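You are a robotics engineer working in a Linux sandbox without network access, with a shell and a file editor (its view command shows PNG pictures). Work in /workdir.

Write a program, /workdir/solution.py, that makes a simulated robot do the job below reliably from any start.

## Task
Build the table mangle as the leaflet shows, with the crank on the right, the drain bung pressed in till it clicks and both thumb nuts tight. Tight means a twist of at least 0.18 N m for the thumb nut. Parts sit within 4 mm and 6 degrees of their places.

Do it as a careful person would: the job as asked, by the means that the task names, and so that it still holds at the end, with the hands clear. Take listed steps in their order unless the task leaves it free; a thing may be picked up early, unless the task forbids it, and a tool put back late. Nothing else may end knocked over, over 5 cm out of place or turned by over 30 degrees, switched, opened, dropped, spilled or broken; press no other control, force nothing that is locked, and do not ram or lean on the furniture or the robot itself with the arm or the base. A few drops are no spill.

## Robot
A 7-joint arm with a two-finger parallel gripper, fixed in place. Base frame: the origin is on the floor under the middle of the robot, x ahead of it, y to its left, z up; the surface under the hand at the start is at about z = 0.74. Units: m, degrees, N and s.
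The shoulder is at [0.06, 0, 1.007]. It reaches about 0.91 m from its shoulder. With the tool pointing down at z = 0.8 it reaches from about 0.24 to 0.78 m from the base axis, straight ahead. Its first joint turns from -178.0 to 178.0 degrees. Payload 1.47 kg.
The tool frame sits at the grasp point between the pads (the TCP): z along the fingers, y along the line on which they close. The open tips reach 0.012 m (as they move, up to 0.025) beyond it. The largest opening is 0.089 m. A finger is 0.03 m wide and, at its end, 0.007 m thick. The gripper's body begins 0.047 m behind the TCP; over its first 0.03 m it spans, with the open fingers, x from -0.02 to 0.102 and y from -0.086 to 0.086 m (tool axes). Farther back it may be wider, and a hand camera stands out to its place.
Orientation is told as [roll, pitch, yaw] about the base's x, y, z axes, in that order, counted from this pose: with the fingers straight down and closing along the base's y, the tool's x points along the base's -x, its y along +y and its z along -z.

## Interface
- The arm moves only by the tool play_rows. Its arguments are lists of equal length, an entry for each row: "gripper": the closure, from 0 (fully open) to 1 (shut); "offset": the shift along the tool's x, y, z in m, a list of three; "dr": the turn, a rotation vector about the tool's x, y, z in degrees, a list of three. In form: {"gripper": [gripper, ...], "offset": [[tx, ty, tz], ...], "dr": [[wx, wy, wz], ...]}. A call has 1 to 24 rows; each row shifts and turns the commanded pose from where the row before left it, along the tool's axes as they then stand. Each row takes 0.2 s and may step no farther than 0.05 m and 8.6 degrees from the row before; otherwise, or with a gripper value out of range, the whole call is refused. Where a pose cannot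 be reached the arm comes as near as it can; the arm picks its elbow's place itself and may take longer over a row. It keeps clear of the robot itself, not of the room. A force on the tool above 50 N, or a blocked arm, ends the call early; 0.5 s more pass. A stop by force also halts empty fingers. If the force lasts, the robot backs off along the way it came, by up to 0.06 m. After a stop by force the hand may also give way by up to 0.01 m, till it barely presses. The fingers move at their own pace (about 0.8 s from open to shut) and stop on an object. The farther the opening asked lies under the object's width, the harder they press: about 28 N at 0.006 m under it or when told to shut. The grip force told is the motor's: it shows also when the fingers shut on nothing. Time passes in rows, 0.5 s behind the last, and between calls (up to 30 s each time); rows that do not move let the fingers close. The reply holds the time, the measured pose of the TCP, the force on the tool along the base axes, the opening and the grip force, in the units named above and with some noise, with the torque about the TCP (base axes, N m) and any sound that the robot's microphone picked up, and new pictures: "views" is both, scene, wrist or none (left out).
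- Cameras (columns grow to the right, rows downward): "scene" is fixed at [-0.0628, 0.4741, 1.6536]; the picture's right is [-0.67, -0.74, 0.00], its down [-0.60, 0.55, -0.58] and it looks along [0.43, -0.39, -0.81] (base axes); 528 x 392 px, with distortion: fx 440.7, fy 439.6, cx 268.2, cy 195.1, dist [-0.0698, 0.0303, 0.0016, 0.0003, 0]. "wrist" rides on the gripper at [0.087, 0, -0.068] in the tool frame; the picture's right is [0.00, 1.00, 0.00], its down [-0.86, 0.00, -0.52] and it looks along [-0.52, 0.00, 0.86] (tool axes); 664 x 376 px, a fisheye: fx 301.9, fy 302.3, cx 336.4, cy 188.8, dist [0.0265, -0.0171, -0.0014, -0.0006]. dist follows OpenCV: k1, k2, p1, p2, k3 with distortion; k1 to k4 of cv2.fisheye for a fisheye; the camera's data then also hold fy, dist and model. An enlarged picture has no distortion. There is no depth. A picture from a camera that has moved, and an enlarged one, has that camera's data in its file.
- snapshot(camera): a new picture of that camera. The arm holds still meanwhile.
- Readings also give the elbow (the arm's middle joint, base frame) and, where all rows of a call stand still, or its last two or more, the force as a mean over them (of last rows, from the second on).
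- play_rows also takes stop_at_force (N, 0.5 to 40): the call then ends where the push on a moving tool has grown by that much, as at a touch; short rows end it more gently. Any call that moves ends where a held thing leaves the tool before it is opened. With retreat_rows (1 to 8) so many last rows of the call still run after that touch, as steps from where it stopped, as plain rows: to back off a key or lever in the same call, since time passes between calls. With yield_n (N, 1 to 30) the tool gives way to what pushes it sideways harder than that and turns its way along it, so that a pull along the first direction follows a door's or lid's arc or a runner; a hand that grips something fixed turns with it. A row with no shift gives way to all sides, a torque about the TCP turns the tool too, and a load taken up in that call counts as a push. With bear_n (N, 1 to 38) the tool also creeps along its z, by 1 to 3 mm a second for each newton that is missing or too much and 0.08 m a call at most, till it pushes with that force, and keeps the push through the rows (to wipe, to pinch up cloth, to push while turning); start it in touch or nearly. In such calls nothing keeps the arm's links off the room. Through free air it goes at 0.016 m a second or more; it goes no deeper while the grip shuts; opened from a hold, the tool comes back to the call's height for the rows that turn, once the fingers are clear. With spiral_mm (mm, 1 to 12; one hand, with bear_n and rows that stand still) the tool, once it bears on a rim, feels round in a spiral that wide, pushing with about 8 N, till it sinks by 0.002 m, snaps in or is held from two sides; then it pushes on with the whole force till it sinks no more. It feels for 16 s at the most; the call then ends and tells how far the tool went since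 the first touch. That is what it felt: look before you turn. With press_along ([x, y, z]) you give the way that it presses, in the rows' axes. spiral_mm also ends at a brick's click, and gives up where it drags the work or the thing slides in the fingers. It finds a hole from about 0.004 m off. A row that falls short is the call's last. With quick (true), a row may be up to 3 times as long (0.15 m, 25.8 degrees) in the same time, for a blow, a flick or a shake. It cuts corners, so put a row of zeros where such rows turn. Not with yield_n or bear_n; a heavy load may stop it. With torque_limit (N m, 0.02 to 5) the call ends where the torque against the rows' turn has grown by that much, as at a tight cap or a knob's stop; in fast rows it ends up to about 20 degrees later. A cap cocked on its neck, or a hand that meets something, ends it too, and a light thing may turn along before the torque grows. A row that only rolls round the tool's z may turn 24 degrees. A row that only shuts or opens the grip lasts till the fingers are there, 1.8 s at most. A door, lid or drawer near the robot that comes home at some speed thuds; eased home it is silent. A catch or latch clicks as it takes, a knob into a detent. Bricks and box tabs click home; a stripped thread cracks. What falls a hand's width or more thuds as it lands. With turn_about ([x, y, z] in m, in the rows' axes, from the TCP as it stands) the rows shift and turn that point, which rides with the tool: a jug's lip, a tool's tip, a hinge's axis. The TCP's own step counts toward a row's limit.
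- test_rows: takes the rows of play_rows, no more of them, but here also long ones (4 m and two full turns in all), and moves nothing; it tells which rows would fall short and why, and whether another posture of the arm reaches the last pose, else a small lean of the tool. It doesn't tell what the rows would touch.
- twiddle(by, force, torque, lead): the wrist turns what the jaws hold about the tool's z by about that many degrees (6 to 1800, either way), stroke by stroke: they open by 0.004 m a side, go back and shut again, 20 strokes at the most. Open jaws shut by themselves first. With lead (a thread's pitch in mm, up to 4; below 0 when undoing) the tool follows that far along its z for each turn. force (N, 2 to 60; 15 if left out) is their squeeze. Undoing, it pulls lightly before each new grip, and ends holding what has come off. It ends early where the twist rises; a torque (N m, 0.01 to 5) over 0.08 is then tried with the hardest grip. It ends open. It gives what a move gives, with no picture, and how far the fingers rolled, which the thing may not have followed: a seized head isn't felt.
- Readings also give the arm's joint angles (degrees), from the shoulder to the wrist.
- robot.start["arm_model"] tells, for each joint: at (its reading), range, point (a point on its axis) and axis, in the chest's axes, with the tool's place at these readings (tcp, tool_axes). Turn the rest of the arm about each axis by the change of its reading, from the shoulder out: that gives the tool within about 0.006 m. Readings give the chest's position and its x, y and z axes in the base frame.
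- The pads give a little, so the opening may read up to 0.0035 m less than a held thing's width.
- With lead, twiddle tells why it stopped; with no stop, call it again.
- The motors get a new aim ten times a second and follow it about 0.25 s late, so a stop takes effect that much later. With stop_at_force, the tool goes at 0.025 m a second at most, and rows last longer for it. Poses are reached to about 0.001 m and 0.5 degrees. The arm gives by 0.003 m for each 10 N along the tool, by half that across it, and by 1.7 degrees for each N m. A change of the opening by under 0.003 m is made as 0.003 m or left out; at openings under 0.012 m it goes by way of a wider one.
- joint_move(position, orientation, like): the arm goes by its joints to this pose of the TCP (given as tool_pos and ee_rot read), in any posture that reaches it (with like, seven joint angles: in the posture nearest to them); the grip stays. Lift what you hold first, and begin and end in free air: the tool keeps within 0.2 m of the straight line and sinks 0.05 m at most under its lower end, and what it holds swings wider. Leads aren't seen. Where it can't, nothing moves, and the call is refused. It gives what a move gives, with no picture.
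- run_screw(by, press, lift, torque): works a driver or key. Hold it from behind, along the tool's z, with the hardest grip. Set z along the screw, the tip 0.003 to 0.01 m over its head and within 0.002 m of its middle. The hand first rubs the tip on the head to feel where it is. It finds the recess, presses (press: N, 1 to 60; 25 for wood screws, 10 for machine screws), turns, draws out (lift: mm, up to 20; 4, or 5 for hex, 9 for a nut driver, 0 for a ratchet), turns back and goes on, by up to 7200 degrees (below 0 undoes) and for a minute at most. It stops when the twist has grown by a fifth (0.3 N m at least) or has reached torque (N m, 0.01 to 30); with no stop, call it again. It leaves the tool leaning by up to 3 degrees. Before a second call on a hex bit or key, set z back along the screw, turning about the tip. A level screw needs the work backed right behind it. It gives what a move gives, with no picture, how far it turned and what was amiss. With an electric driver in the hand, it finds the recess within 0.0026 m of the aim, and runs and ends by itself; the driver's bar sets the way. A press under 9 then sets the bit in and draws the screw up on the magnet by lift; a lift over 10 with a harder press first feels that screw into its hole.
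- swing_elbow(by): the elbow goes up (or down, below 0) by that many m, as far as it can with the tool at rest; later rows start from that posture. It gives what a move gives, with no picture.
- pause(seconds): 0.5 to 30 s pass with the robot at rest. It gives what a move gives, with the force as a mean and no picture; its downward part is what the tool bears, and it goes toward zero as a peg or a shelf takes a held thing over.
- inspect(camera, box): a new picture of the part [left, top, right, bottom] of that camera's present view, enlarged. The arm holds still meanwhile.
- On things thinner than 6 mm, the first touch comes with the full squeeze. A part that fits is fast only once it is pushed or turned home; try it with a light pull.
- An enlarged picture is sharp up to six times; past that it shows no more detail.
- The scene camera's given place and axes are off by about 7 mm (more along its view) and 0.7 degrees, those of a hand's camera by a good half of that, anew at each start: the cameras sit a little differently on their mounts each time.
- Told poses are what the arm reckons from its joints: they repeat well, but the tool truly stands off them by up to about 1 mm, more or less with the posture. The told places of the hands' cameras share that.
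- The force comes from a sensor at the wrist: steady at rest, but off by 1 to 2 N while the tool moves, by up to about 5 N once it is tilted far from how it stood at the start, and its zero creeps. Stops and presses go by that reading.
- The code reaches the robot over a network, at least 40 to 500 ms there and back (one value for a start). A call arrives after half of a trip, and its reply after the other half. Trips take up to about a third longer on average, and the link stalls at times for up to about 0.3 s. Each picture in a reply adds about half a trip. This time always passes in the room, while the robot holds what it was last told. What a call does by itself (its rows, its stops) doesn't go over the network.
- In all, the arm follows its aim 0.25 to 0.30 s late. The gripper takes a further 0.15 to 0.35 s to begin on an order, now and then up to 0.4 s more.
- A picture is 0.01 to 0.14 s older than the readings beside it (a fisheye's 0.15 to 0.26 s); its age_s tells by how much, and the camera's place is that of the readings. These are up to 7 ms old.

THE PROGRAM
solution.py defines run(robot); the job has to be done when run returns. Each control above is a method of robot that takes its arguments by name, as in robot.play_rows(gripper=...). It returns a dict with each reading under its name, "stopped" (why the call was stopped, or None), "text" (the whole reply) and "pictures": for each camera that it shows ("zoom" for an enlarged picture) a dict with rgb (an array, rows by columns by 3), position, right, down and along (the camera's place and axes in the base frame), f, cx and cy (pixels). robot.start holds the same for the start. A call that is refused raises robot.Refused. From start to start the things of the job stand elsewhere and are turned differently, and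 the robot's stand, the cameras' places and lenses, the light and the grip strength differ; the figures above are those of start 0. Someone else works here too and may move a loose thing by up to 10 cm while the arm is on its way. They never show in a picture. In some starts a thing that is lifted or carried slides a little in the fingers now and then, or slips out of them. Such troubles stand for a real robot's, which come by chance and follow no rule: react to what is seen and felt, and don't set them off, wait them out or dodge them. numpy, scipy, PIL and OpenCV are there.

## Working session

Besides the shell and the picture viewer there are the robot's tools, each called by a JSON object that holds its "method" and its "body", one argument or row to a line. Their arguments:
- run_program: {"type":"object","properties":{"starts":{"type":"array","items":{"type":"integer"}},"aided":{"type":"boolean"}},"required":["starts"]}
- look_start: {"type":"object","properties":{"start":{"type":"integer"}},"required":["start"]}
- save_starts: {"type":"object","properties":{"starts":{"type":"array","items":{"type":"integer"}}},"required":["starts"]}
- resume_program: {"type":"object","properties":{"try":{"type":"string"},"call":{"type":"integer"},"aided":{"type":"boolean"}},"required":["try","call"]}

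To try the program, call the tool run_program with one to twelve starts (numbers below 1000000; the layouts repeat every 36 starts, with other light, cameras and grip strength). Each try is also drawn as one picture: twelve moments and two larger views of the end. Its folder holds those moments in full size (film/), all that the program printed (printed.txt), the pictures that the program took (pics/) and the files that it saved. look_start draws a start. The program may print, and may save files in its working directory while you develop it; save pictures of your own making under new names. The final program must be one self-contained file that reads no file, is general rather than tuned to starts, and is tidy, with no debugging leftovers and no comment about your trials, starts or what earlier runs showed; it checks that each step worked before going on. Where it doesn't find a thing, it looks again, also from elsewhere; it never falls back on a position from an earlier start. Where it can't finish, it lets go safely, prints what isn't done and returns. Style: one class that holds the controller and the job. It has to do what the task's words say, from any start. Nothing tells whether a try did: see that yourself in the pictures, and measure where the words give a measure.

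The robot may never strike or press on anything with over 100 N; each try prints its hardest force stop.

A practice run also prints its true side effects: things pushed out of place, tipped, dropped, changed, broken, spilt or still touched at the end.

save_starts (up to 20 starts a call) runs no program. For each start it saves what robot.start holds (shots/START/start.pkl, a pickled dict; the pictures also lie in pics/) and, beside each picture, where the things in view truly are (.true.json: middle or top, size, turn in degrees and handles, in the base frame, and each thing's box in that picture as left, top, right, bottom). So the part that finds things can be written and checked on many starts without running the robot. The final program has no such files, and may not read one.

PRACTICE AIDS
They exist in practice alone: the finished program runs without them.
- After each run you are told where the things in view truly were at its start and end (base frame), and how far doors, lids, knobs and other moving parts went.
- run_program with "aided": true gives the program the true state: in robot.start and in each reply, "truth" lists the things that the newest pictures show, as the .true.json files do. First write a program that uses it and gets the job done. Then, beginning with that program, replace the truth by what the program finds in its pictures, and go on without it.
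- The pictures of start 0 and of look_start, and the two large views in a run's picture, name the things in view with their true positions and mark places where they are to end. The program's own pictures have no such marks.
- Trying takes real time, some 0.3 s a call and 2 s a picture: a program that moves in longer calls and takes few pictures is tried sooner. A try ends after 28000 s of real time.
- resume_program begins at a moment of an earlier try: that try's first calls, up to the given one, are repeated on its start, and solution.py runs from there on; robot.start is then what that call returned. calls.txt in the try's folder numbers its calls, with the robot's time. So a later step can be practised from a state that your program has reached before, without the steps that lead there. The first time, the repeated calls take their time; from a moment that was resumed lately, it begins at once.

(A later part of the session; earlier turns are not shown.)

```bash
cd /workdir && sed -n 481,963p src/e_class.py
```

```text
                return

    # ------------------------------------------------------------ choosing grips

    def room(self, tool, gaps, part, pose):
        """The least gap round the hand, at these openings, on its way down to a part at a pose.

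        The forearm's place and shape are less sure, so the gap round it counts for less.
        """
        others = self.obstacles(part)
        models = [hand_model(), *(fingers_model(round(min(gap, FULL_OPENING))) for gap in gaps)]
        floor = min(self.frame[2, 3] + 1, lowest_point([(part.kind.model, pose)]))
        if lowest_point([(model, tool) for model in models]) < floor + 1:
            return 0
        room = clearance([(self.forearm, place) for place in forearm_poses(tool)], others, 60) / 6
        room = clearance([(hand_model(), tool)], [(part.kind.model, pose)], room)
        for rise in (0, 15, 40, 80):
            room = clearance([(model, shift(*rise * way_out(tool)) @ tool) for model in models], others, room)
            if room < 0:
                break
        return room

    def snagged(self, tool):
        """How often the fingers have met something on their way down to about this tool pose."""
        return sum(norm((snag - tool)[:2, 3]) < 15 and tool[2, 3] < snag[2, 3] + 1
                   and abs(snag[:3, 1] @ tool[:3, 1]) > 0.9 for snag in self.snags)

    def best_way(self, part, poses, grip, most_lift=0.0, start=None):
        """Of these equal poses of a part, the one where the hand holds it with the least trouble.

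        The part may stay up to most_lift above the pose if the hand has no room lower down.
        The more it has to turn from the start pose, the more it sweeps over on the way.
        """
        best, gaps = Record(cost=np.inf), (grip.width - 1, grip.width + 2 * grip.play)
        toils, whim = [(effort(pose @ grip.pose), pose) for pose in poses], 0.5 * self.whim()
        toils = [(toil + (0 if start is None else norm(turn_of(inv(start) @ pose)) * part.kind.model.radius / 3000), pose)
                 for toil, pose in toils if toil < 12]
        for toil, pose in sorted(toils, key=lambda pair: pair[0]):
            if toil + 1.5 > best.cost:
                break
            for lift in np.linspace(most_lift, 0, 1 + int(3 * most_lift ** 0.4)):
                raised = shift(z=lift) @ pose
                room = self.room(raised @ grip.pose, gaps, part, raised)
                if room < min(2, 0.8 + most_lift / 40):
                    break
                cost = toil + 4 * lift / max(most_lift, 1) + 8 / room + 6 * self.snagged(raised @ grip.pose) + whim
                if cost < best.cost:
                    best = Record(cost=cost, pose=pose, lift=lift)
        return best

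    def plan(self, parts, seats, grips, most_lift=0.0):
        """The part, the grip and the ways to take it up and to put it on one of the seats that cost least."""
        best, kind = Record(cost=np.inf), parts[0].kind
        choices = [(part, twins(kind, part.pose)) for part in parts]
        if not kind.small:
            choices = [(part, [pose]) for part, poses in choices for pose in poses]
        for grip in sorted(grips, key=lambda grip: grip.cost):
            takes = [(self.best_way(part, poses, grip), part) for part, poses in choices if grip.cost < best.cost]
            puts = [pose for seat in seats for pose in twins(kind, self.frame @ seat)
                    if abs((pose @ grip.pose)[2, 1]) < 0.3]
            for take, part in sorted(takes, key=lambda pair: pair[0].cost)[:1 if kind.small else 2]:
                if grip.cost + take.cost < best.cost:
                    put = self.best_way(part, puts, grip, most_lift, take.pose)
                    if grip.cost + take.cost + put.cost < best.cost:
                        best = Record(cost=grip.cost + take.cost + put.cost, part=part, grip=grip, take=take.pose,
                                      seat=inv(self.frame) @ put.pose, lift=put.lift)
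        return best if np.isfinite(best.cost) else None

    def free_poses(self, part, rest):
        """Poses on the board with room round a part at this rest, each with a cost; the front edge is shunned."""
        model, others = part.kind.model, [*self.obstacles(part), *self.stands, (self.crank_room, self.frame)]
        middle, reach = apply(part.pose, model.middle), min(model.radius + 30, 55)
        spots = [spot for spot in apply(self.frame, block(range(-360, 361, 30), range(-115, 151, 30), [0]))
                 if all(distance_to(other, apply(inv(pose), [spot + 5 * UP]), reach) >= reach for other, pose in others)]
        spots.sort(key=lambda spot: norm(spot - middle) + abs(norm(spot[:2]) - 480)
                   - 3 * min(apply(inv(self.frame), spot)[1] + 55, 0))
        if part.kind.small:
            return [(rank / 30, shift(*spot) @ spin("z", turn + 10 * rank) @ rest)
                    for rank, spot in enumerate(spots[:90]) for turn in range(0, 360, 30)]
        square = wrap(2 * (bearing_of(self.frame[:3, 0]) - bearing_of(rest[:3, 0]))) / 2
        poses = [(rank / 50 + abs(more) / 20, shift(*spot) @ spin("z", square + more) @ rest)
                 for rank, spot in enumerate(spots) for more in (0, 30, -30, 90, -90, 180)]
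        return [(cost, pose) for cost, pose in poses
                if (abs(apply(inv(self.frame) @ pose, model.skin) - (0, 25, 0))[:, :2] < (400, 165)).all()
                and clearance([(model, pose)], others, 8) >= 8]

    def plan_move(self, part, grips):
        """A way to put a part where one of the grips can take it, or one that tips it toward upright."""
        for _, group in groupby(moving_grips(part.kind, part.pose), key=lambda grip: grip.tips):
            ways = ((grip.cost + self.best_way(part, [part.pose], grip).cost, grip) for grip in group)
            for _, grip in sorted(islice((way for way in ways if way[0] < np.inf), 30), key=lambda way: way[0])[:4]:
                onward = onward_grips(part.kind, grip.rest, grips) or [grip]
                puts = [(cost + effort(put @ grip.pose) + effort(put @ other.pose) + self.whim(), put, other)
                        for cost, put in self.free_poses(part, grip.rest) for other in onward]
                for cost, put, other in sorted(puts, key=lambda put: put[0])[:600]:
                    if cost < 16 and all(self.room(put @ each.pose, (each.width, each.width + 14), part, put) > 4
                                         for each in (other, grip)):
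                        return Record(part=part, grip=grip, take=part.pose, put=put)
        return None

    def touch_at(self, part, tips, way):
        """The tool pose at which the shut tips, coming down from there, first meet something.

        Gives nothing if the hand has no room there or on its way on.
        """
        tool, things = tips @ shift(z=-tip_reach(0)), [(part.kind.model, part.pose), *self.obstacles(part)]
        if effort(tool) > 12:
            return None
        for _ in range(12):
            fingers = [(fingers_model(0), tool)]
            gap = clearance(fingers, things, lowest_point(fingers) - self.frame[2, 3] - 0.3)
            if gap < 2.2:
                break
            tool = shift(z=1.8 - gap) @ tool
        slides = [shift(*share * way) for share in (0, 0.5, 1)]
        if all(self.room(slide @ tool, [0], part, slide @ part.pose) > 1 for slide in slides):
            return tool
        return None

    def plan_push(self, part):
        """Where the shut tips can come down behind a hemmed-in part, and the way to push it into the open."""
        model, others, choices = part.kind.model, self.obstacles(part), []
        middle, (bottom, top) = apply(part.pose, part.kind.core), extent(model, part.pose, UP)
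        least = clearance([(model, part.pose)], others, 1) - 1.5
        for heading, length in product(range(0, 360, 15), (45, 22)):
            axes = shift(*middle[:2], top + 20) @ spin("z", heading)
            way, skin = length * axes[:3, 0], apply(inv(axes) @ part.pose, model.skin)
            rooms = [clearance([(model, shift(*share * way) @ part.pose)], others, 40) for share in (0.1, 0.3, 0.6, 1)]
            x, y, _ = apply(inv(self.frame), middle + way)
            if min(rooms) < least or abs(x) > 380 or not -110 < y < 170:
                continue
            gain = np.clip((rooms[-1] - least) / 15, 0.1, 1)
            for aside in np.array([0, 0.6, -0.6]) * abs(skin[:, 1]).max():
                rear = skin[abs(skin[:, 1] - aside) < 10, 0].min(initial=0)
                choices += [(abs(lean) / 15 + abs(aside) / 20 - rooms[-1] / 5 - back / 8 + self.chance.uniform(0, 5),
                             gain, way, axes @ shift(rear - back, aside) @ hand_at(turn, lean))
                            for turn, lean, back in product((0, 90, 180, 270), (0, 25, -25, 45, -45), (-2, 4, 11, 19))]
        best, deepest = None, 0
        for _, gain, way, tips in sorted(choices, key=lambda choice: choice[0])[:500]:
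            tool = self.touch_at(part, tips, way)
            if tool is not None:
                fingers = [(fingers_model(0), shift(*0.5 * way) @ shift(z=-2) @ tool)]
                bite = gain * min(top - lowest_point(fingers), -3 * clearance(fingers, [(model, part.pose)], 1))
                if bite > deepest:
                    best, deepest = (tool, way), bite
                if bite > min(8, top - bottom - 1):
                    break
        return best

    def plan_press(self, part):
        """Where the shut tips can press on the highest end of a part."""
        skin = apply(part.pose, part.kind.model.skin)
        skin = skin[np.argsort(-skin[:, 2])][:len(skin) // 12]
        heading = bearing_of(self.frame[:3, 0])
        for spot, roll, turn in product(skin[::1 + len(skin) // 40], (0, 25, -25), (0, 90, 180, 270)):
            tool = self.touch_at(part, shift(*spot + 8 * UP) @ hand_at(heading + turn) @ spin("x", roll), -10 * UP)
            if tool is not None:
                return tool, -30 * UP
        return None

    # ------------------------------------------------------------ taking and putting

    def last_look(self, part, hover):
        """Goes to the hover pose and gives a picture of the part; from straight above if it is hidden from there."""
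        model, eye = part.kind.model, (hover @ self.camera)[:3, 3]
        middle, skin = apply(part.pose, model.middle), apply(part.pose, model.skin)
        hidden = [hidden_by(other, apply(inv(pose), eye), apply(inv(pose), skin)) for other, pose in self.things(part)]
        view = None
        if np.any(hidden, axis=0).mean() > 0.4:
            view = self.look(middle, wrap(bearing_of(hover[:3, 0]) - bearing_of(middle)), -30, 200, model.radius + 14)
        self.travel(within_reach(hover), still=3)
        return view or self.picture(middle, model.radius + 14)

    def pick(self, plan):
        """Takes the planned part, after a last look at it from just above."""
        part, kind = plan.part, plan.part.kind
        self.opening = min(plan.grip.width + 2 * plan.grip.play, FULL_OPENING)
        part.pose = plan.take
        view = self.last_look(part, hover_over(kind, part.pose, plan.grip, 35))
        found = self.sight(kind, part.pose, [view], self.things(part), 3)
        ends_show = kind.small or kind.name in ("pan", "bar")
        if found.merit < (0.42 if kind.small and not part.views else 0.25) or ends_show and found.firm < 0.2:
            self.forget(part)
            raise RuntimeError(f"the {kind.name} is not where it was")
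        if part.views:
            found = self.sight(kind, found.pose, [view, *part.views], self.things(part), 1.5)
        part.pose, part.views, part.home = found.pose, [], found.pose
        self.grasp(part, plan.grip)

    def grasp(self, part, grip):
        self.settle(hover_over(part.kind, part.pose, grip, 4), 0.4 if grip.play < 3 else 0.8)
        self.close_on(part, grip)

    def close_on(self, part, grip):
        """Lowers the open fingers round a part, shuts them and lifts it."""
        goal = part.pose @ grip.pose
        up = way_out(goal)
        depth = (self.tool - goal)[:3, 3] @ up
        if self.sink(depth, up=up) > max(2, 0.25 * depth):
            self.snags.append(self.tool)
            self.rise(depth + 16, up)
            self.lose(part)
            raise RuntimeError(f"the fingers met something at the {part.kind.name}")
        self.set_opening(grip.width - 8)
        if not -4 < self.gap - grip.width < grip.excess:
            self.set_opening(grip.width + 2 * grip.play)
            self.rise(depth + 16, up)
            self.lose(part)
            raise RuntimeError(f"the fingers missed the {part.kind.name}")
        part.width, part.in_hand = min(self.gap, grip.width), inv(self.tool) @ part.pose
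        part.in_hand = self.squared(part, grip)
        self.held, part.kind.lost_at = part, None
        self.rise(30, unit(up + UP))

    def squared(self, part, grip):
        """The part's pose in the hand once the pads have centred and squared it."""
        across = (part.in_hand @ grip.pose)[:3, 1]
        pivot = shift(*apply(part.in_hand @ grip.pose, [0, 0, tip_reach(grip.width)]))
        pose = nudged(part.in_hand, pivot, [0, 0, 0, *swing(across, np.array([0.0, 1, 0]))])
        return shift(y=-pivot[1, 3]) @ pose

    def check_hold(self, view):
        """Measures where the held part sits in the hand; it may have slid down or swung."""
        part, kind = self.held, self.held.kind
        pose, blockers = self.tool @ part.in_hand, self.things()
        axes = shift(*apply(self.tool, [0, 0, tip_reach(self.gap) - 6])) @ spin("z", bearing_of(self.tool[:3, 1]) - 90)
        found = fit(kind.model, pose, [view], (0.05, 0.5, 1, 0.1, 0.1, 0.2), blockers, axes, (10, 7, 5, 4, 3))
        swings = 0 if kind.name == "spring" else 12 if kind.small else 7
        slid, _ = search(kind.model, pose, [view], (0, 0.5, 10, 0, swings, 0), blockers, axes, kind.paint, rounds=7)
        slid = fit(kind.model, slid, [view], (0.3, 0.5, 1.5, 0.3, swings / 4, 0.3), blockers, axes)
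        if slid.support > found.support + 0.15:
            found = slid
        if found.support > 0.35:
            part.in_hand = inv(self.tool) @ found.pose
        return found

    def check_frame(self, view, least_count=80):
        """Measures the frame anew; it stands loose on the board."""
        blockers = [(part.kind.model, self.tool @ part.in_hand if part is self.held else part.pose)
                    for part in self.parts]
        found = fit(self.frame_model, self.frame, [view], (1, 1, 0.4, 0, 0, 0.1), blockers, self.frame,
                    reaches=(9, 7, 5, 4, 3))
        if found.support > 0.45 and found.count > least_count:
            for part in self.parts:
                if part.placed:
                    part.pose = found.pose @ inv(self.frame) @ part.pose
            self.frame = found.pose
        return found

    def let_go(self, opening, rise):
        if self.held:
            self.held.pose = self.tool @ self.held.in_hand
        self.held = None
        self.set_opening(opening)
        self.rise(rise)

    def lower_to(self, pose):
        """Brings the held part gently down at a pose on the board."""
        part = self.held
        self.travel(within_reach(shift(z=25) @ pose @ inv(part.in_hand)), still=3)
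        self.check_hold(self.picture(apply(self.tool @ part.in_hand, part.kind.model.middle),
                                     part.kind.model.radius + 14))
        self.settle(shift(z=14) @ pose @ inv(part.in_hand))
        self.sink(21, force=4, pace=2)

    def set_down(self, pose):
        part = self.held
        self.lower_to(pose)
        self.let_go(self.gap + 8, 45)
        part.pose, part.fallen = pose, True

    def shove(self, part, plan):
        """Pushes a part that the fingers cannot get round. It then has to be found anew."""
        self.lose(part)
        if not plan:
            self.misses.append((part.kind, apply(part.pose, part.kind.core)))
            raise RuntimeError(f"the hand has no room to get at the {part.kind.name}")
        tool, way = plan
        up = way_out(tool)
        self.set_opening(0)
        self.travel(hover_over(part.kind, part.pose, Record(pose=inv(part.pose) @ tool, width=0), 10), still=2)
        self.sink((self.tool - tool)[:3, 3] @ up + 5, force=2.5, pace=2, up=up)
        self.play(shift(*way) @ self.tool, pace=3, stop_at_force=10)
        self.play(shift(*-0.08 * way) @ self.tool, shift(*50 * up - 0.08 * way) @ self.tool, pace=10)
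        raise RuntimeError(f"the {part.kind.name} had to be pushed")

    def move_aside(self, part, grips=()):
        plan = self.plan_move(part, grips)
        if not plan:
            self.shove(part, self.plan_push(part))
        self.pick(plan)
        self.set_down(plan.put)

    def plan_tilt(self, guard, seats):
        """A way to get at a fallen or jammed guard's faces with a slanting hand, whose fingers tilt it as they shut."""
        lying, jammed = guard.pose, guard.pose[2, 2] > 0.9
        hinge, depth, excess = (shift(z=52), 45, 9) if jammed else (np.eye(4), 37, 2.5)
        for tilt, pose in product((16, -16, 32, -32), (lying, lying @ shift(z=60) @ spin("y", 180))):
            guard.pose = pose @ hinge @ spin("x", tilt) @ inv(hinge)
            is_clear = clearance([(guard.kind.model, guard.pose)], self.obstacles(guard), 1) > -2
            if guard.pose[2, 2] > 0.45 and (jammed or is_clear):
                play = (16 if jammed else 60) * np.sin(np.radians(abs(tilt))) + 2.5
                grips = [grip_of((x, 0, depth), 0, 0, 5, play, abs(x), excess) for x in (0, 30, -30)]
                if plan := self.plan([guard], seats, grips):
                    return plan
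        guard.pose = lying
        return None

    def plan_lay(self, guard, seat):
        """A way to take a lying guard by its edges."""
        level = resting(guard.kind.model, levelled(guard.kind, guard.pose))
        level = shift(*apply(guard.pose, guard.kind.core)[:2], self.frame[2, 3]) @ level
        if norm((level - guard.pose)[:3, 3]) < 3 and norm(turn_of(inv(level) @ guard.pose)) < 5:
            guard.pose = level
        grips = []
        for x, heading, lean, play in product((0, 30, -30, 55, -55), (0, 180), (0, 10, -10), (4, 2)):
            grips.append(grip_of((x, 0, abs(lean) / 4 - 1.1), heading, lean, 60, play, abs(x) / 10 + 4 - play))
            grips[-1].pose = shift(z=30) @ spin("x", 90) @ grips[-1].pose
        return self.plan([guard], [seat], grips)

    def raise_guard(self, guard, seats):
        """Gives the plan by which a fallen guard is then in the hand, or lays it on the rails with an edge jutting out.

        It slides as the fingers tilt it, so it is stood on the board between them for a deeper hold.
        """
        rails = self.rails[0][1]
        by_faces = self.plan_tilt(guard, seats)
        plan = by_faces or self.plan_lay(guard, inv(self.frame) @ rails @ shift(0, 24, RAIL_TOP + 2.5) @ spin("x", 90))
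        if not plan:
            self.shove(guard, self.plan_push(guard))
        guard.pose = guard.home = plan.take
        self.opening = plan.grip.width + 2 * plan.grip.play
        self.travel(hover_over(guard.kind, guard.pose, plan.grip, 25))
        self.grasp(guard, plan.grip)
        if not by_faces:
            self.set_down(self.frame @ plan.seat)
            return None
        guard.home = rails @ shift(y=-55) @ inv(seats[0]) @ plan.seat
        self.lower_to(guard.home)
        guard.pose, self.held = guard.home, None
        self.set_opening(12)
        self.close_on(guard, plan.grip)
        return plan

    def loose(self, kind):
        return [part for part in self.parts if part.kind is kind and not part.placed]

    def fetch(self, kind, seat, aims, grips, most_lift):
        """Finds a loose part of the kind and takes it in a grip that suits one of the aims."""
        for _ in range(8):
            if self.missing(kind):
                self.find_parts()
            if not self.loose(kind):
                raise RuntimeError(f"the {kind.name} was not found")
            count = len(self.parts)
            for part in self.loose(kind):
                if part.fallen:
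                    self.examine(part)
            if len(self.parts) == count:
                middles = [apply(part.pose, kind.model.middle) for part in self.loose(kind)]
                self.review(self.look(np.mean(middles, axis=0)))
            if len(self.parts) < count:
                self.find_parts(sweeps=2)
                continue
            if kind.flip is not None:
                self.tell_ends(self.loose(kind)[0])
            sure = [part for part in self.loose(kind) if kind.name != "nut" or part.pose[2, 2] > 0.97]
            plan = sure and self.plan(sure, aims, grips, most_lift)
            if plan:
                self.pick(plan)
                return plan
            part = self.loose(kind)[0]
            off = apply(part.pose, kind.core) - apply(self.frame @ seat, kind.core)
            jammed = norm(off[:2]) < 10 and part.pose[2, 2] > 0.95
            if kind.name == "guard" and self.rails and (part.pose[2, 2] < 0.8 or jammed and self.attempt % 2):
                if plan := self.raise_guard(part, aims):
                    return plan
            elif jammed:
                self.shove(part, self.plan_press(part))
            else:
                self.move_aside(part, grips)
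        raise RuntimeError(f"the {kind.name} could not be taken")

    def line_up(self):
        """Measures the held part and the frame under it in one picture."""
        part = self.held
        view = self.picture(apply(self.tool @ part.in_hand, part.kind.model.middle) - 10 * UP,
                            part.kind.model.radius + 30)
        self.check_hold(view)
        self.check_frame(view, 20 if part.kind.name == "nut" else 80)

    def insert(self, plan, entry, slack=1.5, force=6.0, margin=20.0):
        """Lowers the held part to within the slack of its seat, which it first can touch from the entry height."""
        part = plan.part
        self.bring(within_reach(shift(z=entry + 14) @ self.frame @ plan.seat @ inv(part.in_hand)), margin)
        for aside in SECOND_TRIES:
            self.line_up()
            goal = self.frame @ shift(*aside) @ plan.seat @ inv(part.in_hand)
            self.settle(shift(z=entry + 3) @ goal, 0.45)
            self.sink(self.tool[2, 3] - goal[2, 3] - (plan.lift or -2), force)
            if slack < self.tool[2, 3] - goal[2, 3] < slack + 4:
                self.bear(force)
            if self.tool[2, 3] - goal[2, 3] < slack:
                return
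            self.move(shift(z=goal[2, 3] + entry + 14 - self.aim[2, 3]) @ self.aim, pace=10, still=3)
        raise RuntimeError(f"the {part.kind.name} does not go in")

    def release(self, plan, rise):
        """Leaves the held part at its seat and draws the hand up."""
        self.let_go(plan.grip.width + 2 * plan.grip.play, rise)
        plan.part.pose, plan.part.placed = self.frame @ plan.seat, True

    def seated(self, kind, seat):
        """The part of the kind that is taken to be at the seat, if there is one."""
        spot = apply(self.frame @ seat, kind.core)
        return next((part for part in self.parts
                     if part.kind is kind and norm(apply(part.pose, kind.core) - spot) < 12), None)

    def sight_seat(self, kind, seat):
        """Looks at a seat and measures a part of the kind there. A crank may point any way."""
        view = self.look(apply(self.frame @ seat, kind.model.middle), -85 * int(seat[0, 3] / POST_X), 5,
                         220 + kind.model.radius, 45 + kind.model.radius, insist=kind.name == "guard")
        self.check_frame(view)
        place, blockers = self.frame @ seat, self.things(self.seated(kind, seat))
        guesses = [search(kind.model, place @ spin("x", roll), [view], (2, 2, 0, 0, 0, 1), blockers, paint=kind.paint)
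                   for roll in range(0, 360, 12 if kind.name == "crank roller" else 360)]
        pose, score = max(guesses, key=lambda guess: guess[1])
        found = fit(kind.model, pose, [view], (1, 1, 0.5, 0.5, 0.5, 0.5), blockers)
        found.off, found.merit = norm(apply(found.pose - place, kind.core)), score * found.support
        if kind.name == "spring":
            found.merit = coiling([view], place, blockers)
        if kind.name == "pan":
            found.merit = min(found.merit, search(kind.mark, found.pose, [view], (1, 1, 0, 0, 0, 0), blockers)[1])
        return found

    def check_seat(self, kind, seat):
        """Gives the part of the kind that is seen to sit at the seat, if one does."""
        found, part = self.sight_seat(kind, seat), self.seated(kind, seat)
        least_merit, most_off = {"pan": (0.4, 2.2), "bung": (0.4, 5.5), "spring": (0.35, 6)}.get(kind.name, (0.4, 3))
        if found.merit > least_merit and found.off < most_off:
            self.forget(part)
            kind.lost_at = None
            self.parts.append(Record(kind=kind, pose=found.pose if kind.name == "pan" else self.frame @ seat,
                                     placed=True))
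            return self.parts[-1]
        if part and part.placed:
            self.lose(part)
        return None

    def install(self, name, seat, grips, put, most_lift=0.0, aims=None):
        """Gets a part of that name onto its seat by means of put, unless it is seen there already.

        aims are the poses that the hand has to be able to hold it in, if not the seat itself.
        """
        kind = self.kinds[name]
        part = (self.missing(kind) or self.seated(kind, seat)) and self.check_seat(kind, seat)
        if not part:
            put(self.fetch(kind, seat, aims or [seat], grips, most_lift))
            part = self.check_seat(kind, seat)
        if not part:
            raise RuntimeError(f"the {name} is not in its place")
        return part

    def put_back(self):
        """Sets the held part down where it came from; if the arm cannot get there, on what is under it."""
        part = self.held
        try:
            self.set_down(part.home)
        except RuntimeError:
            if self.held is not part:
                raise
            self.sink(lowest_point(self.bodies(self.tool)) - BOARD_HEIGHT + 12, force=4)
            self.let_go(self.gap + 8, 45)
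            self.lose(part)

    def clear_hand(self):
        """Puts back what the hand holds and straightens the arm over the table."""
        self.aim = self.tool
        if self.held:
            self.put_back()
        self.play(within_reach(shift(z=40) @ self.tool), pace=10)
        self.get_ready(bearing_of(self.frame[:3, 3]))
```

```bash
cd /workdir && cat src/b_models.py && cat dev/h_log.py && cat dev/resume.sh dev/sum.sh
```

```text
# ---------------------------------------------------------------- the kit and the hand

SIDES = (-1, 1)
BOARD_HEIGHT = 749.0
POST_X, POST_TOP, STUD_Y, STUD_TOP = 105.0, 171.0, 20.5, 195.0
DRAIN, SLOT_Y, CRANK_RADIUS = (55.0, -28.0), 57.9, 45.0
RAIL_TOP = 14.0


def frame_solids():
    solids = [block((-125, 125), (-60, 68), (0, 13))]
    post = ((11.45, 13), (28, 13), (28, POST_TOP), (13.45, POST_TOP), (11.45, POST_TOP - 3.2))
    for s in SIDES:
        solids += [np.array([(s * x, t * y, z) for x in (96, 114) for y, z in post]) for t in SIDES]
        solids += [block((s * 96, s * 114), (-11.45, 11.45), (13, 50)),
                   lathe(((POST_TOP, 3), (STUD_TOP - 1, 3), (STUD_TOP, 2)), at=(s * POST_X, s * STUD_Y, 0)),
                   block((-50, 50), (s * 45, s * 48), (13, 17)),
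                   block((s * 90, s * 93), (-20, 20), (13, 17)),
                   block((s * 72, s * 86.3), (50, 54.6), (13, 40)),
                   block((s * 72, s * 86.3), (61.2, 66), (13, 40)),
                   block((s * 86.3, s * 90.7), (50, 66), (13, 37))]
    return solids


def drain_solids():
    return [lathe(((3.5, 5.5), (3.7, 5.5)), at=(*DRAIN, 0))]


def pan_solids():
    solids = [block((-88, 88), (-43, 43), (0, 3.5)), *drain_solids()]
    for s in SIDES:
        solids += [block((-88, 88), (s * 40.6, s * 43), (3.5, 20)),
                   block((s * 85.6, s * 88), (-40.6, 40.6), (3.5, 20))]
    return solids


def bung_solids():
    return [lathe(((4, 8.5), (24, 8.5), (26, 7))), lathe(((0, 2.5), (1, 4), (2.5, 4.8), (4, 5)))]


def flanges(foot, top):
    """The four lips by which a slider embraces the posts."""
    outline = ((12.5, foot), (12.5, top), (9.55, top), (9.55, foot + 3), (11, foot))
    return [np.array([(s * x, t * y, z) for y in (10.95, 15.4) for x, z in outline])
            for s in SIDES for t in SIDES]


def bearing_solids():
    base = ((9, 0), (10.95, 2.5), (10.95, 14))
    cheek = ((5.5, 14), (10.95, 14), (10.95, 26), (9, 26), (5.5, 21))
    return ([np.array([(x, s * y, z) for x in (-12.5, 12.5) for s in SIDES for y, z in base])]
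            + [np.array([(x, s * y, z) for x in (-12.5, 12.5) for y, z in cheek]) for s in SIDES]
            + flanges(0, 26))


def block_solids():
    return [block((-12.4, 12.4), (-10.95, 10.95), (5.8, 24)), block((-8.8, 8.8), (-9, 9), (0, 5.8)),
            lathe(((24, 3.95), (31, 3.95), (33, 2.75)))] + flanges(5.8, 24)


def roller_body():
    return lathe(((-85, 20), (-83, 22), (83, 22), (85, 20)), "x")


def crank_roller_solids():
    return [roller_body(), lathe(((-91, 12), (91, 12)), "x"), lathe(((-116, 5), (134, 5)), "x")]


def crank_solids():
    return [block((134, 138), (-7.6, 52), (-8, 8)), lathe(((138, 7), (171, 7)), "x", at=(0, CRANK_RADIUS, 0))]


def plain_roller_solids():
    return [roller_body(), lathe(((-94, 13), (-92, 15), (92, 15), (94, 13)), "x"),
            lathe(((-114, 11), (114, 11)), "x")]


def spring_solids():
    bend = [(1.3 * np.cos(a), 6.4 + 1.3 * np.sin(a)) for a in np.radians(range(0, 91, 18))]
    return [lathe([(2.2 - h, r) for h, r in bend] + [(19.6 + h, r) for h, r in bend])]


def bar_solids():
    return [block((-120, 120), (-28, 28), (0, 12))] + [
        lathe(((12, 3.75), (12.2, 3.75)), at=(s * POST_X, s * STUD_Y, 0)) for s in SIDES]


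def nut_solids():
    return [lathe(((5, 14.55), (16, 14.55))), lathe(((0.2, 7.9), (5, 7.9))),
            lathe(((16, 3.15), (16.2, 3.15))), lathe(((0, 4.1), (0.2, 4.1)))]


def crank_room_solids():
    """Where the crank and the hand that lowers it need the board free."""
    return [block((125, 180), (-25, 85), (0, 80))]


def guard_solids():
    return [block((-85, 85), (-2.5, 2.5), (0, 60))]


def rail_solids():
    """The two strips on the board between which the guard stands at first."""
    return [block((-60, 60), (s * 3, s * 11), (0, RAIL_TOP)) for s in SIDES]


def kit():
    """What is known of each kind of part.

    size, core: of its painted body and its middle. period: the turn about its z that leaves it the same (0: any).
    rests: the ways it can lie, the usual one first. slack: how much higher and more tilted it may lie.
    flip: a half turn that leaves it looking nearly the same. mark: what then tells its ends apart.
    holds: where a large one can be held, across which way (none: any) and how wide it is there.
    lost_at: where one of them got out of hand.
    """
    def kind(solids, paint, count, size, period, rests, slack=(0, 0, 0)):
        model = model_of(solids, 0.7 if max(size) < 40 else 2)
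        rests = [resting(model, rest) for rest in rests]
        return Record(model=model, paint=paint, count=count, size=np.array(size), period=period, rests=rests,
                      core=model.middle, slack=slack, small=max(size) < 40, flip=None, lost_at=None)

    def rolled(first, last, step):
        return [spin("x", angle) for angle in range(first, last, step)]

    upright, on_side, on_end, upturned = np.eye(4), spin("x", 90), spin("y", 90), spin("x", 180)
    leaning = rolled(-90, 0, 45) + rolled(45, 91, 45)
    kinds = {
        "pan": kind(pan_solids(), "steel", 1, (176, 86, 20), 360, [upright, *leaning], (2, 2, 2)),
        "bung": kind(bung_solids(), "black", 1, (17, 17, 26), 0, [upright, on_end, upturned]),
        "bearing": kind(bearing_solids(), "gold", 2, (25, 28, 26), 180, [upright, on_end, on_side, upturned]),
        "crank roller": kind(crank_roller_solids() + crank_solids(), "cream", 1, (170, 44, 44), 360,
                             rolled(-19, 341, 36), (6, 8, 2)),
        "plain roller": kind(plain_roller_solids(), "slate", 1, (170, 44, 44), 180, [upright], (7, 0, 2)),
        "block": kind(block_solids(), "black", 2, (25, 28, 30), 180, [upright, on_end, on_side, upturned]),
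        "spring": kind(spring_solids(), "wire", 2, (16, 16, 21), 0, [upright, on_end]),
        "bar": kind(bar_solids(), "copper", 1, (240, 56, 12), 180, [upright, *leaning], (9, 3, 4)),
        "nut": kind(nut_solids(), "gold", 2, (29, 29, 16), 0, [upright, upturned, on_end]),
        "guard": kind(guard_solids(), "blue", 1, (170, 5, 60), 180, rolled(0, 180, 30), (2, 5, 1))}
    for name, entry in kinds.items():
        entry.name = name
    kinds["crank roller"].core = np.zeros(3)
    along, across, upward = np.eye(3)
    holds = {"pan": [((0, 26, -26, 55, -55), [0], [10], across, 86), ((0, 45, -45), (-41.8, 41.8), [13], across, 2.5),
                     ((-86.8, 86.8), [0], [13], along, 2.5)],
             "crank roller": [((0, 26, -26, 55), [0], [0], np.zeros(3), 44)],
             "plain roller": [((0, 26, -26, 55, -55), [0], [0], np.zeros(3), 44)],
             "bar": [(range(-90, 91, 30), [0], [6], across, 56), (range(-90, 91, 45), (-14, 14), [6], upward, 12)],
             "guard": [((0, 35, -35, 70, -70), [0], [45], across, 5)]}
    for name, rows in holds.items():
        kinds[name].holds = [(point, way, width) for *places, way, width in rows for point in block(*places)]
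    kinds["pan"].flip, kinds["pan"].mark = spin("z", 180), model_of(drain_solids(), 0.7)
    kinds["bung"].flip, kinds["bung"].mark = shift(z=28) @ upturned, kinds["bung"].model
    return kinds


def righted(kind, pose):
    """Of the poses that look alike, the one with the part's y level or its z upward."""
    if kind.name == "plain roller":
        return pose @ spin("x", np.degrees(np.arctan2(-pose[2, 1], pose[2, 2])))
    if kind.period == 0:
        pose = pose @ spin("z", np.degrees(np.arctan2(pose[2, 1], pose[2, 0])))
    if kind.name in ("guard", "spring") and pose[2, 2] < 0:
        return pose @ shift(z=2 * kind.model.middle[2]) @ spin("y", 180)
    return pose


FULL_OPENING = 88.8


def link_angle(gap):
    """The fingers swing on 55 mm links; this is their angle from the tool's z, in radians."""
    return np.arcsin(gap / 110 - 0.149)


def tip_reach(gap):
    """How far the finger tips stand beyond the TCP."""
    return 55 * np.cos(link_angle(gap)) - 30


@lru_cache(maxsize=None)
def fingers_model(gap):
    half, tip, angle = gap / 2, tip_reach(gap), link_angle(gap) + 0.42
    knuckle = (35 + 60 * np.sin(angle), 60 * np.cos(angle) - 97)
    inner = ((half + 2, tip - 42), (half + 17, tip - 42), (12, -80), (30, -80))
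    outer = ((half + 8, tip - 40), (half + 16, tip - 40), knuckle, (46, -98), (36, -98))
    solids = []
    for s in SIDES:
        solids += [block((-15, 15), (s * half, s * (half + 7)), (tip - 42, tip)),
                   block((-15, 15), (s * (half + 7), s * (half + 13.5)), (tip - 42, tip - 11)),
                   np.array([(x, s * y, z) for x in (-15, 15) for y, z in inner]),
                   np.array([(x, s * y, z) for x in (-7, 7) for y, z in outer])]
    return model_of(solids, 3)


@lru_cache(maxsize=None)
def hand_model():
    """The gripper's body, the camera on its strut, the box across from it and the wrist."""
    return model_of([np.vstack([block((-20, 32), (-51, 51), [-47]), block((-37, 37), (-50, 50), [-155])]),
                     block((74, 112), (-15, 15), (-100, -58)),
                     np.vstack([block((84, 92), (-6, 6), (-96, -80)), block((26, 34), (-6, 6), (-142, -124))]),
                     block((-57, -28), (-19, 19), (-125, -81)),
                     lathe(((-290, 50), (-155, 50)), sides=12)], 3)


def forearm_solids():
    return [lathe(((-260, 70), (30, 70), (55, 40)), sides=12)]


def neighbour_solids():
    """The leaflet behind the board, the basket at its left end and the shelf overhead."""
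    return [np.vstack([block((-212, 212), (191, 340), [-9]), block((-212, 212), (295, 305), [280])]),
            block((-680, -418), (-190, 230), (-9, 85)), block((-500, 500), (0, 345), (710, 740))]

import pickle, time, traceback, sys
def fmt(T): return '[%s | %s]'%(' '.join('%.1f'%x for x in T[:3,3]),' '.join('%.1f'%x for x in turn_of(T)))
class Dev(MangleBuilder):
    top=0; npic=0; t_pick=0; path=0; slid=None
    def log(self,*a): print('%5.0f'%self.reply['time'],*a,file=self.out,flush=True)
    def F(self,T): return fmt(inv(self.frame)@T)
    def read(self,reply):
        p=getattr(self,'tool',None); super().read(reply)
        if p is not None:
            if getattr(self,'held',None): self.top=max(self.top,lowest_point([(self.held.kind.model,self.tool@self.held.in_hand)])-749)
            self.path+=norm((p-self.tool)[:3,3])
            extra=[l for l in reply['text'].split('\n') if l.split(':')[0] not in ('time','tool_pos','ee_rot','ft_force','torque','finger_gap','grip_force','joint angles','elbow','chest position','chest axes','mean force',"joints allow a turn about the tool's z of",'stops so far','fingers rolled','strokes','hardest press of base, trunk or arm so far') and 'as much as was asked' not in l]
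            if extra: self.log('   ROBOT',' / '.join(extra)[:200],self.frame is not None and self.F(self.tool),reply['joint angles'])
    def picture(self,point,radius):
        v=super().picture(point,radius); self.npic+=1; v.n=self.npic
        for t in self.robot.last.get('truth') or []:
            for p in self.parts:
                c=np.array(t['centre'])*1000;P=self.tool@p.in_hand if p is self.held else p.pose
                if p.kind.name in TRUE and p.kind.name in t['name'] and norm(c-P[:3,3])<60: self.log('      true',t['name'],((c-apply(P,p.kind.model.middle))@self.frame[:3,:3]).round(1),{k:w for k,w in t.items() if k not in('name','box','size')})
        self.shots.append(dict(n=self.npic,pose=v.pose,tool=self.tool,gap=self.gap,frame=self.frame,held=self.held and (self.held.kind.name,self.held.in_hand),parts=[(p.kind.name,p.pose,p.placed) for p in self.parts if p is not self.held]))
        return v
    def check_load(self):
        if self.held and self.gap<self.held.width-4: self.log('  SLIP',self.held.kind.name,'after %.1f s, %.0f mm'%(self.reply['time']-self.t_pick,self.path),self.F(self.tool@self.held.in_hand),'call',self.robot.n)
        super().check_load()
    def play(self,*a,**k):
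        r=super().play(*a,**k)
        if k.get('stop_at_force')==7: self.log('   slot',r and 'stop',self.F(self.tool@self.held.in_hand),'dz %.1f'%(self.tool[2,3]-a[0][2,3]),(self.torque@self.frame[:3,:3]).round(2))
        if 'bear_n' in k: self.log('   bear',k['bear_n'],self.force,self.F(self.tool),self.reply['joint angles'])
        return r
    def sink(self,depth,*a,**k):
        r=super().sink(depth,*a,**k); self.log('   sink %.1f left %.1f'%(depth,r),'F',self.force,self.held and self.F(self.tool@self.held.in_hand) or ''); return r
    def settle(self,goal,*a):
        t=self.reply['time'];super().settle(goal,*a)
        if norm(goal[:2,3]-self.tool[:2,3])>0.8: self.log('   settle',(goal[:3,3]-self.tool[:3,3]).round(1),round(self.reply['time']-t))
    def plan(self,*a,**k):
        t=time.time();p=super().plan(*a,**k)
        self.log('  plan',p and ('cost %.1f lift %.1f take %s grip %s'%(p.cost,p.lift,self.F(p.take),fmt(p.grip.pose))),'%.1fs'%(time.time()-t)); return p
    def plan_move(self,part,grips):
        t=time.time();p=super().plan_move(part,grips); self.log('  move aside',self.F(part.pose),'->',p and (self.F(p.put),'tool',self.F(p.take@p.grip.pose)),'%.1fs'%(time.time()-t)); return p
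    def plan_push(self,part):
        t=time.time();p=super().plan_push(part); self.log('  PUSH aside',self.F(part.pose),p and ('tool',self.F(p[0]),(p[1]@self.frame[:3,:3]).round()),'%.1fs'%(time.time()-t)); return p
    def plan_press(self,part):
        t=time.time();p=super().plan_press(part); self.log('  PRESS aside',self.F(part.pose),p and ('tool',self.F(p[0])),'%.1fs'%(time.time()-t)); return p
    def lift_elbow(self,m):
        e=self.reply['elbow'];super().lift_elbow(m)
        if e!=self.reply['elbow']: self.log('   elbow',e,self.reply['elbow'],self.reply['joint angles'])
    def sight(self,*a,**k):
        f=super().sight(*a,**k); self.last=f; return f
    def rise(self,*h):
        if self.held and self.picking: self.t_pick=self.reply['time']; self.path=0; self.top=0; self.picking=False
        super().rise(*h)
    picking=False
    def pick(self,plan):
        self.picking=True; self.doom=None
        super().pick(plan); self.log('  picked pic',self.npic,'merit %.2f firm %.2f'%(self.last.merit,self.last.firm),'moved',fmt(inv(plan.take)@plan.part.pose),'gap %.1f'%self.gap,'F',self.force,'grip',self.reply['grip_force'])
        name=plan.part.kind.name
        if self.fresh and hasattr(plan,'seat') and self.rng.random()<DROPS.get(name,DROPS.get('*',0)):
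            self.doom=self.rng.uniform(*DOOM or (40,{'bung':200,'guard':400,'crank roller':850}.get(name,650))); self.fresh=False
    def set_opening(self,o):
        if self.opening<o and self.t_pick: self.log('   carried %.1f s %.0f mm top %.0f'%(self.reply['time']-self.t_pick,self.path,self.top)); self.t_pick=0
        super().set_opening(o)
    def check_hold(self,view):
        h=self.held.in_hand;f=super().check_hold(view);m=shift(*self.held.kind.model.middle)
        d=inv(self.tool)@f.pose
        self.log('   hold',self.held.kind.name,'pic',view.n,'%.2f'%f.support,f.count,((d@m)[:3,3]-(h@m)[:3,3]).round(1),turn_of(d@inv(h)).round(1)); return f
    def check_frame(self,view,*a):
        F=self.frame;f=super().check_frame(view,*a); self.log('   frame %.2f'%f.support,f.count,fmt(inv(F)@f.pose)); return f
    def tell_ends(self,part):
        super().tell_ends(part); self.log('  ends pic',self.npic,self.F(part.pose))
    def forget(self,part):
        if part and not part.placed: self.log('  FORGET',part.kind.name,self.F(part.pose),'pic',self.npic,'merit %.2f firm %.2f'%(self.last.merit,self.last.firm))
        super().forget(part)
    def sight_seat(self,kind,seat):
        f=super().sight_seat(kind,seat)
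        self.log('  seat',kind.name,'pic',self.npic,'merit %.2f sup %.2f n %d off %.1f'%(f.merit,f.support,f.count,f.off),self.F(f.pose))
        if self.quick: f.merit=1; f.off=0; f.pose=self.frame@shift(z=7)@seat
        self.quick=False
        return f
    quick=False
    def tighten(self,*a):
        if QUICK: self.set_opening(43); self.quick=True; return
        if not self.attempt and self.rng.random()<DROPS.get('twiddle',0):
            self.read(self.robot.twiddle(by=900, force=15, torque=NUT_TWIST, lead=1.0)); self.aim, self.opening = self.tool, self.gap
            raise RuntimeError('FORCED twiddle')
        super().tighten(*a); self.log('  tight',self.F(self.tool),self.reply['text'][-300:].replace('\n',' / '))
    def crank_angle(self,r):
        a=super().crank_angle(r); self.log('  crank %.1f'%a,'pic',self.npic); return a
    def match(self,kind,spot,turn,views,fallen):
        f=super().match(kind,spot,turn,views,fallen)
        if fallen and f.merit>0.3: self.log('    match',kind.name,'%.2f sup %.2f n %d'%(f.merit,f.support,f.count),self.F(f.pose),'pics',[v.n for v in views])
        return f
    doom=None
    def move(self,*poses,**k):
        if self.held and self.doom is not None:
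            d=self.path; last=self.aim
            for i,p in enumerate(poses):
                d+=norm((p-last)[:3,3]); last=p
                if d>self.doom:
                    self.doom=None; o=self.opening; self.play(*poses[:max(i-1,0)] or [self.aim],pace=k.get('pace',45))
                    self.opening=min(self.gap+6,88.8); self.play(*poses[max(i-1,0):i+2],pace=k.get('pace',45)); self.play(still=1); self.log('  FORCED')
                    self.set_opening(max(o-6,0)); self.check_load(); return self.move(*poses[i+1:] or poses[-1:],**k)
        try: super().move(*poses,**k)
        except RuntimeError as e:
            if 'short' in str(e): self.log('   SHORT',self.F(poses[-1]),self.F(self.tool),self.force,self.reply['joint angles'],'strain %.2f'%strain(poses[-1]))
            raise
    def take_stock(self,views,kinds,*a,**k):
        t=time.time();n=len(self.parts);super().take_stock(views,kinds,*a,**k)
        self.log('  stock',a,k,[p.kind.name+self.F(p.pose) for p in self.parts[n:]] if n else len(self.parts),'missing',[k.name for k in kinds if self.missing(k)],'%.1fs'%(time.time()-t))
    def survey(self):
        if RESUME:
            S=pickle.load(open('/workdir/runs/%s/state_%d.pkl'%RESUME,'rb')); self.robot.n=S.pop('n')
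            self.parts=[Record(**dict(p,kind=self.kinds[p['kind']])) for p in S.pop('parts')]; self.__dict__.update(S)
            self.stands=[(self.kinds[n].model,p) for n,p in S['stands']]
            if not self.rails: self.rails=[(model_of(rail_solids(),2),shift(*(g.pose-self.frame)[:2,3])@self.frame) for g in self.loose(self.kinds['guard'])]
        else: super().survey(); self.log('frame',fmt(self.frame),'camera',fmt(self.camera))
    def steps(self): return [MangleBuilder.steps(self)[i] for i in ONLY] if ONLY else super().steps()[RESUME[1] if RESUME else 0:LAST]
    def persist(self,step,args):
        i=[s[1:] for s in MangleBuilder.steps(self)].index((step,args))
        names={id(k.model):n for n,k in self.kinds.items()}
        pickle.dump(dict(n=self.robot.n,parts=[dict(p.__dict__,kind=p.kind.name,views=[]) for p in self.parts],stands=[(names[id(m)],p) for m,p in self.stands],**{k:getattr(self,k) for k in ('frame','wide','camera','opening','aim','heard','rails')}),open('state_%d.pkl'%i,'wb'))
        self.log('==',i,step.__name__,args,'call',self.robot.n,'real %.0f'%(time.time()-self.t0))
        self.fresh=True
        if ONLY and i==13: self.neighbours=model_of(neighbour_solids()+[block((-120,120),(-28,28),(171,183)),block((90,120),(6,35),(183,199)),block((-120,-90),(-35,-6),(183,199)),block((-85,85),(-22,22),(47,135))],6)
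        super().persist(step,args)
class Counted:
    def __init__(self,robot): self.r=robot; self.n=0; self.start=robot.start; self.Refused=robot.Refused
    def __getattr__(self,name):
        def call(**k):
            self.n+=1; self.last=getattr(self.r,name)(**k); return self.last
        return call
def run(robot):
    import builtins,resource; cv2.setNumThreads(1)
    robot=Counted(robot)
    if RESUME: robot.start=dict(robot.start,pictures=pickle.load(open('/workdir/shots/0/start.pkl','rb'))['pictures'])
    b=Dev(robot); b.shots=[]; b.t0=time.time(); b.rng=np.random.default_rng(); b.out=open('log.txt','w'); import os; b.log(os.getcwd())
    def say(*a,**k):
        if k: return builtins.print(*a,**k)
        b.log('SAY',*a,'pic',b.npic,'call',robot.n)
        if not str(a[0]).startswith('Trouble'): builtins.print(*a)
    globals()['print']=say
    try: b.build()
    except Exception: traceback.print_exc(file=sys.stdout); traceback.print_exc(file=b.out)
    pickle.dump(b.shots,open('shots.pkl','wb')); b.log('mem',resource.getrusage(resource.RUSAGE_SELF).ru_maxrss//1024,'cpu %.0f'%time.process_time()); b.out.close()
ONLY=(); TRUE=(); RESUME=None; LAST=99; QUICK=False; DROPS={}; DOOM=None
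import os
if os.path.exists('/workdir/dev/opts.py'): exec(open('/workdir/dev/opts.py').read())
#!/bin/bash
# usage: resume.sh RUN STEP [LAST]; builds solution.py to go on from that step, prints the call
cd /workdir; dev/build.sh h_log.py; d=$(basename $(ls -d runs/$1*|head -1))
echo "RESUME=('$d',$2); LAST=${3:-99}" >> solution.py; grep "== $2 " runs/$d/log.txt; echo $d
#!/bin/bash
# usage: sum.sh NNN [width lines]: troubles of a batch
cd /workdir; for d in runs/$1*; do echo "--- $d $(tail -1 $d/log.txt)"; grep 'SAY\|SLIP\|leant\|PUSH\|PRESS\|Error\|ROBOT [^hf]' $d/log.txt | grep -v "slipped out\|ROBOT stopped: the push\|ROBOT touch\|held thing left\|twist at the wrist\|had to be pushed\|the push on the tool" | sed 's/SAY Trouble: //; s/after [0-9.]* s, [0-9]* mm//; s/  */ /g' | cut -c1-${2:-130} | head -${3:-14}; done
```

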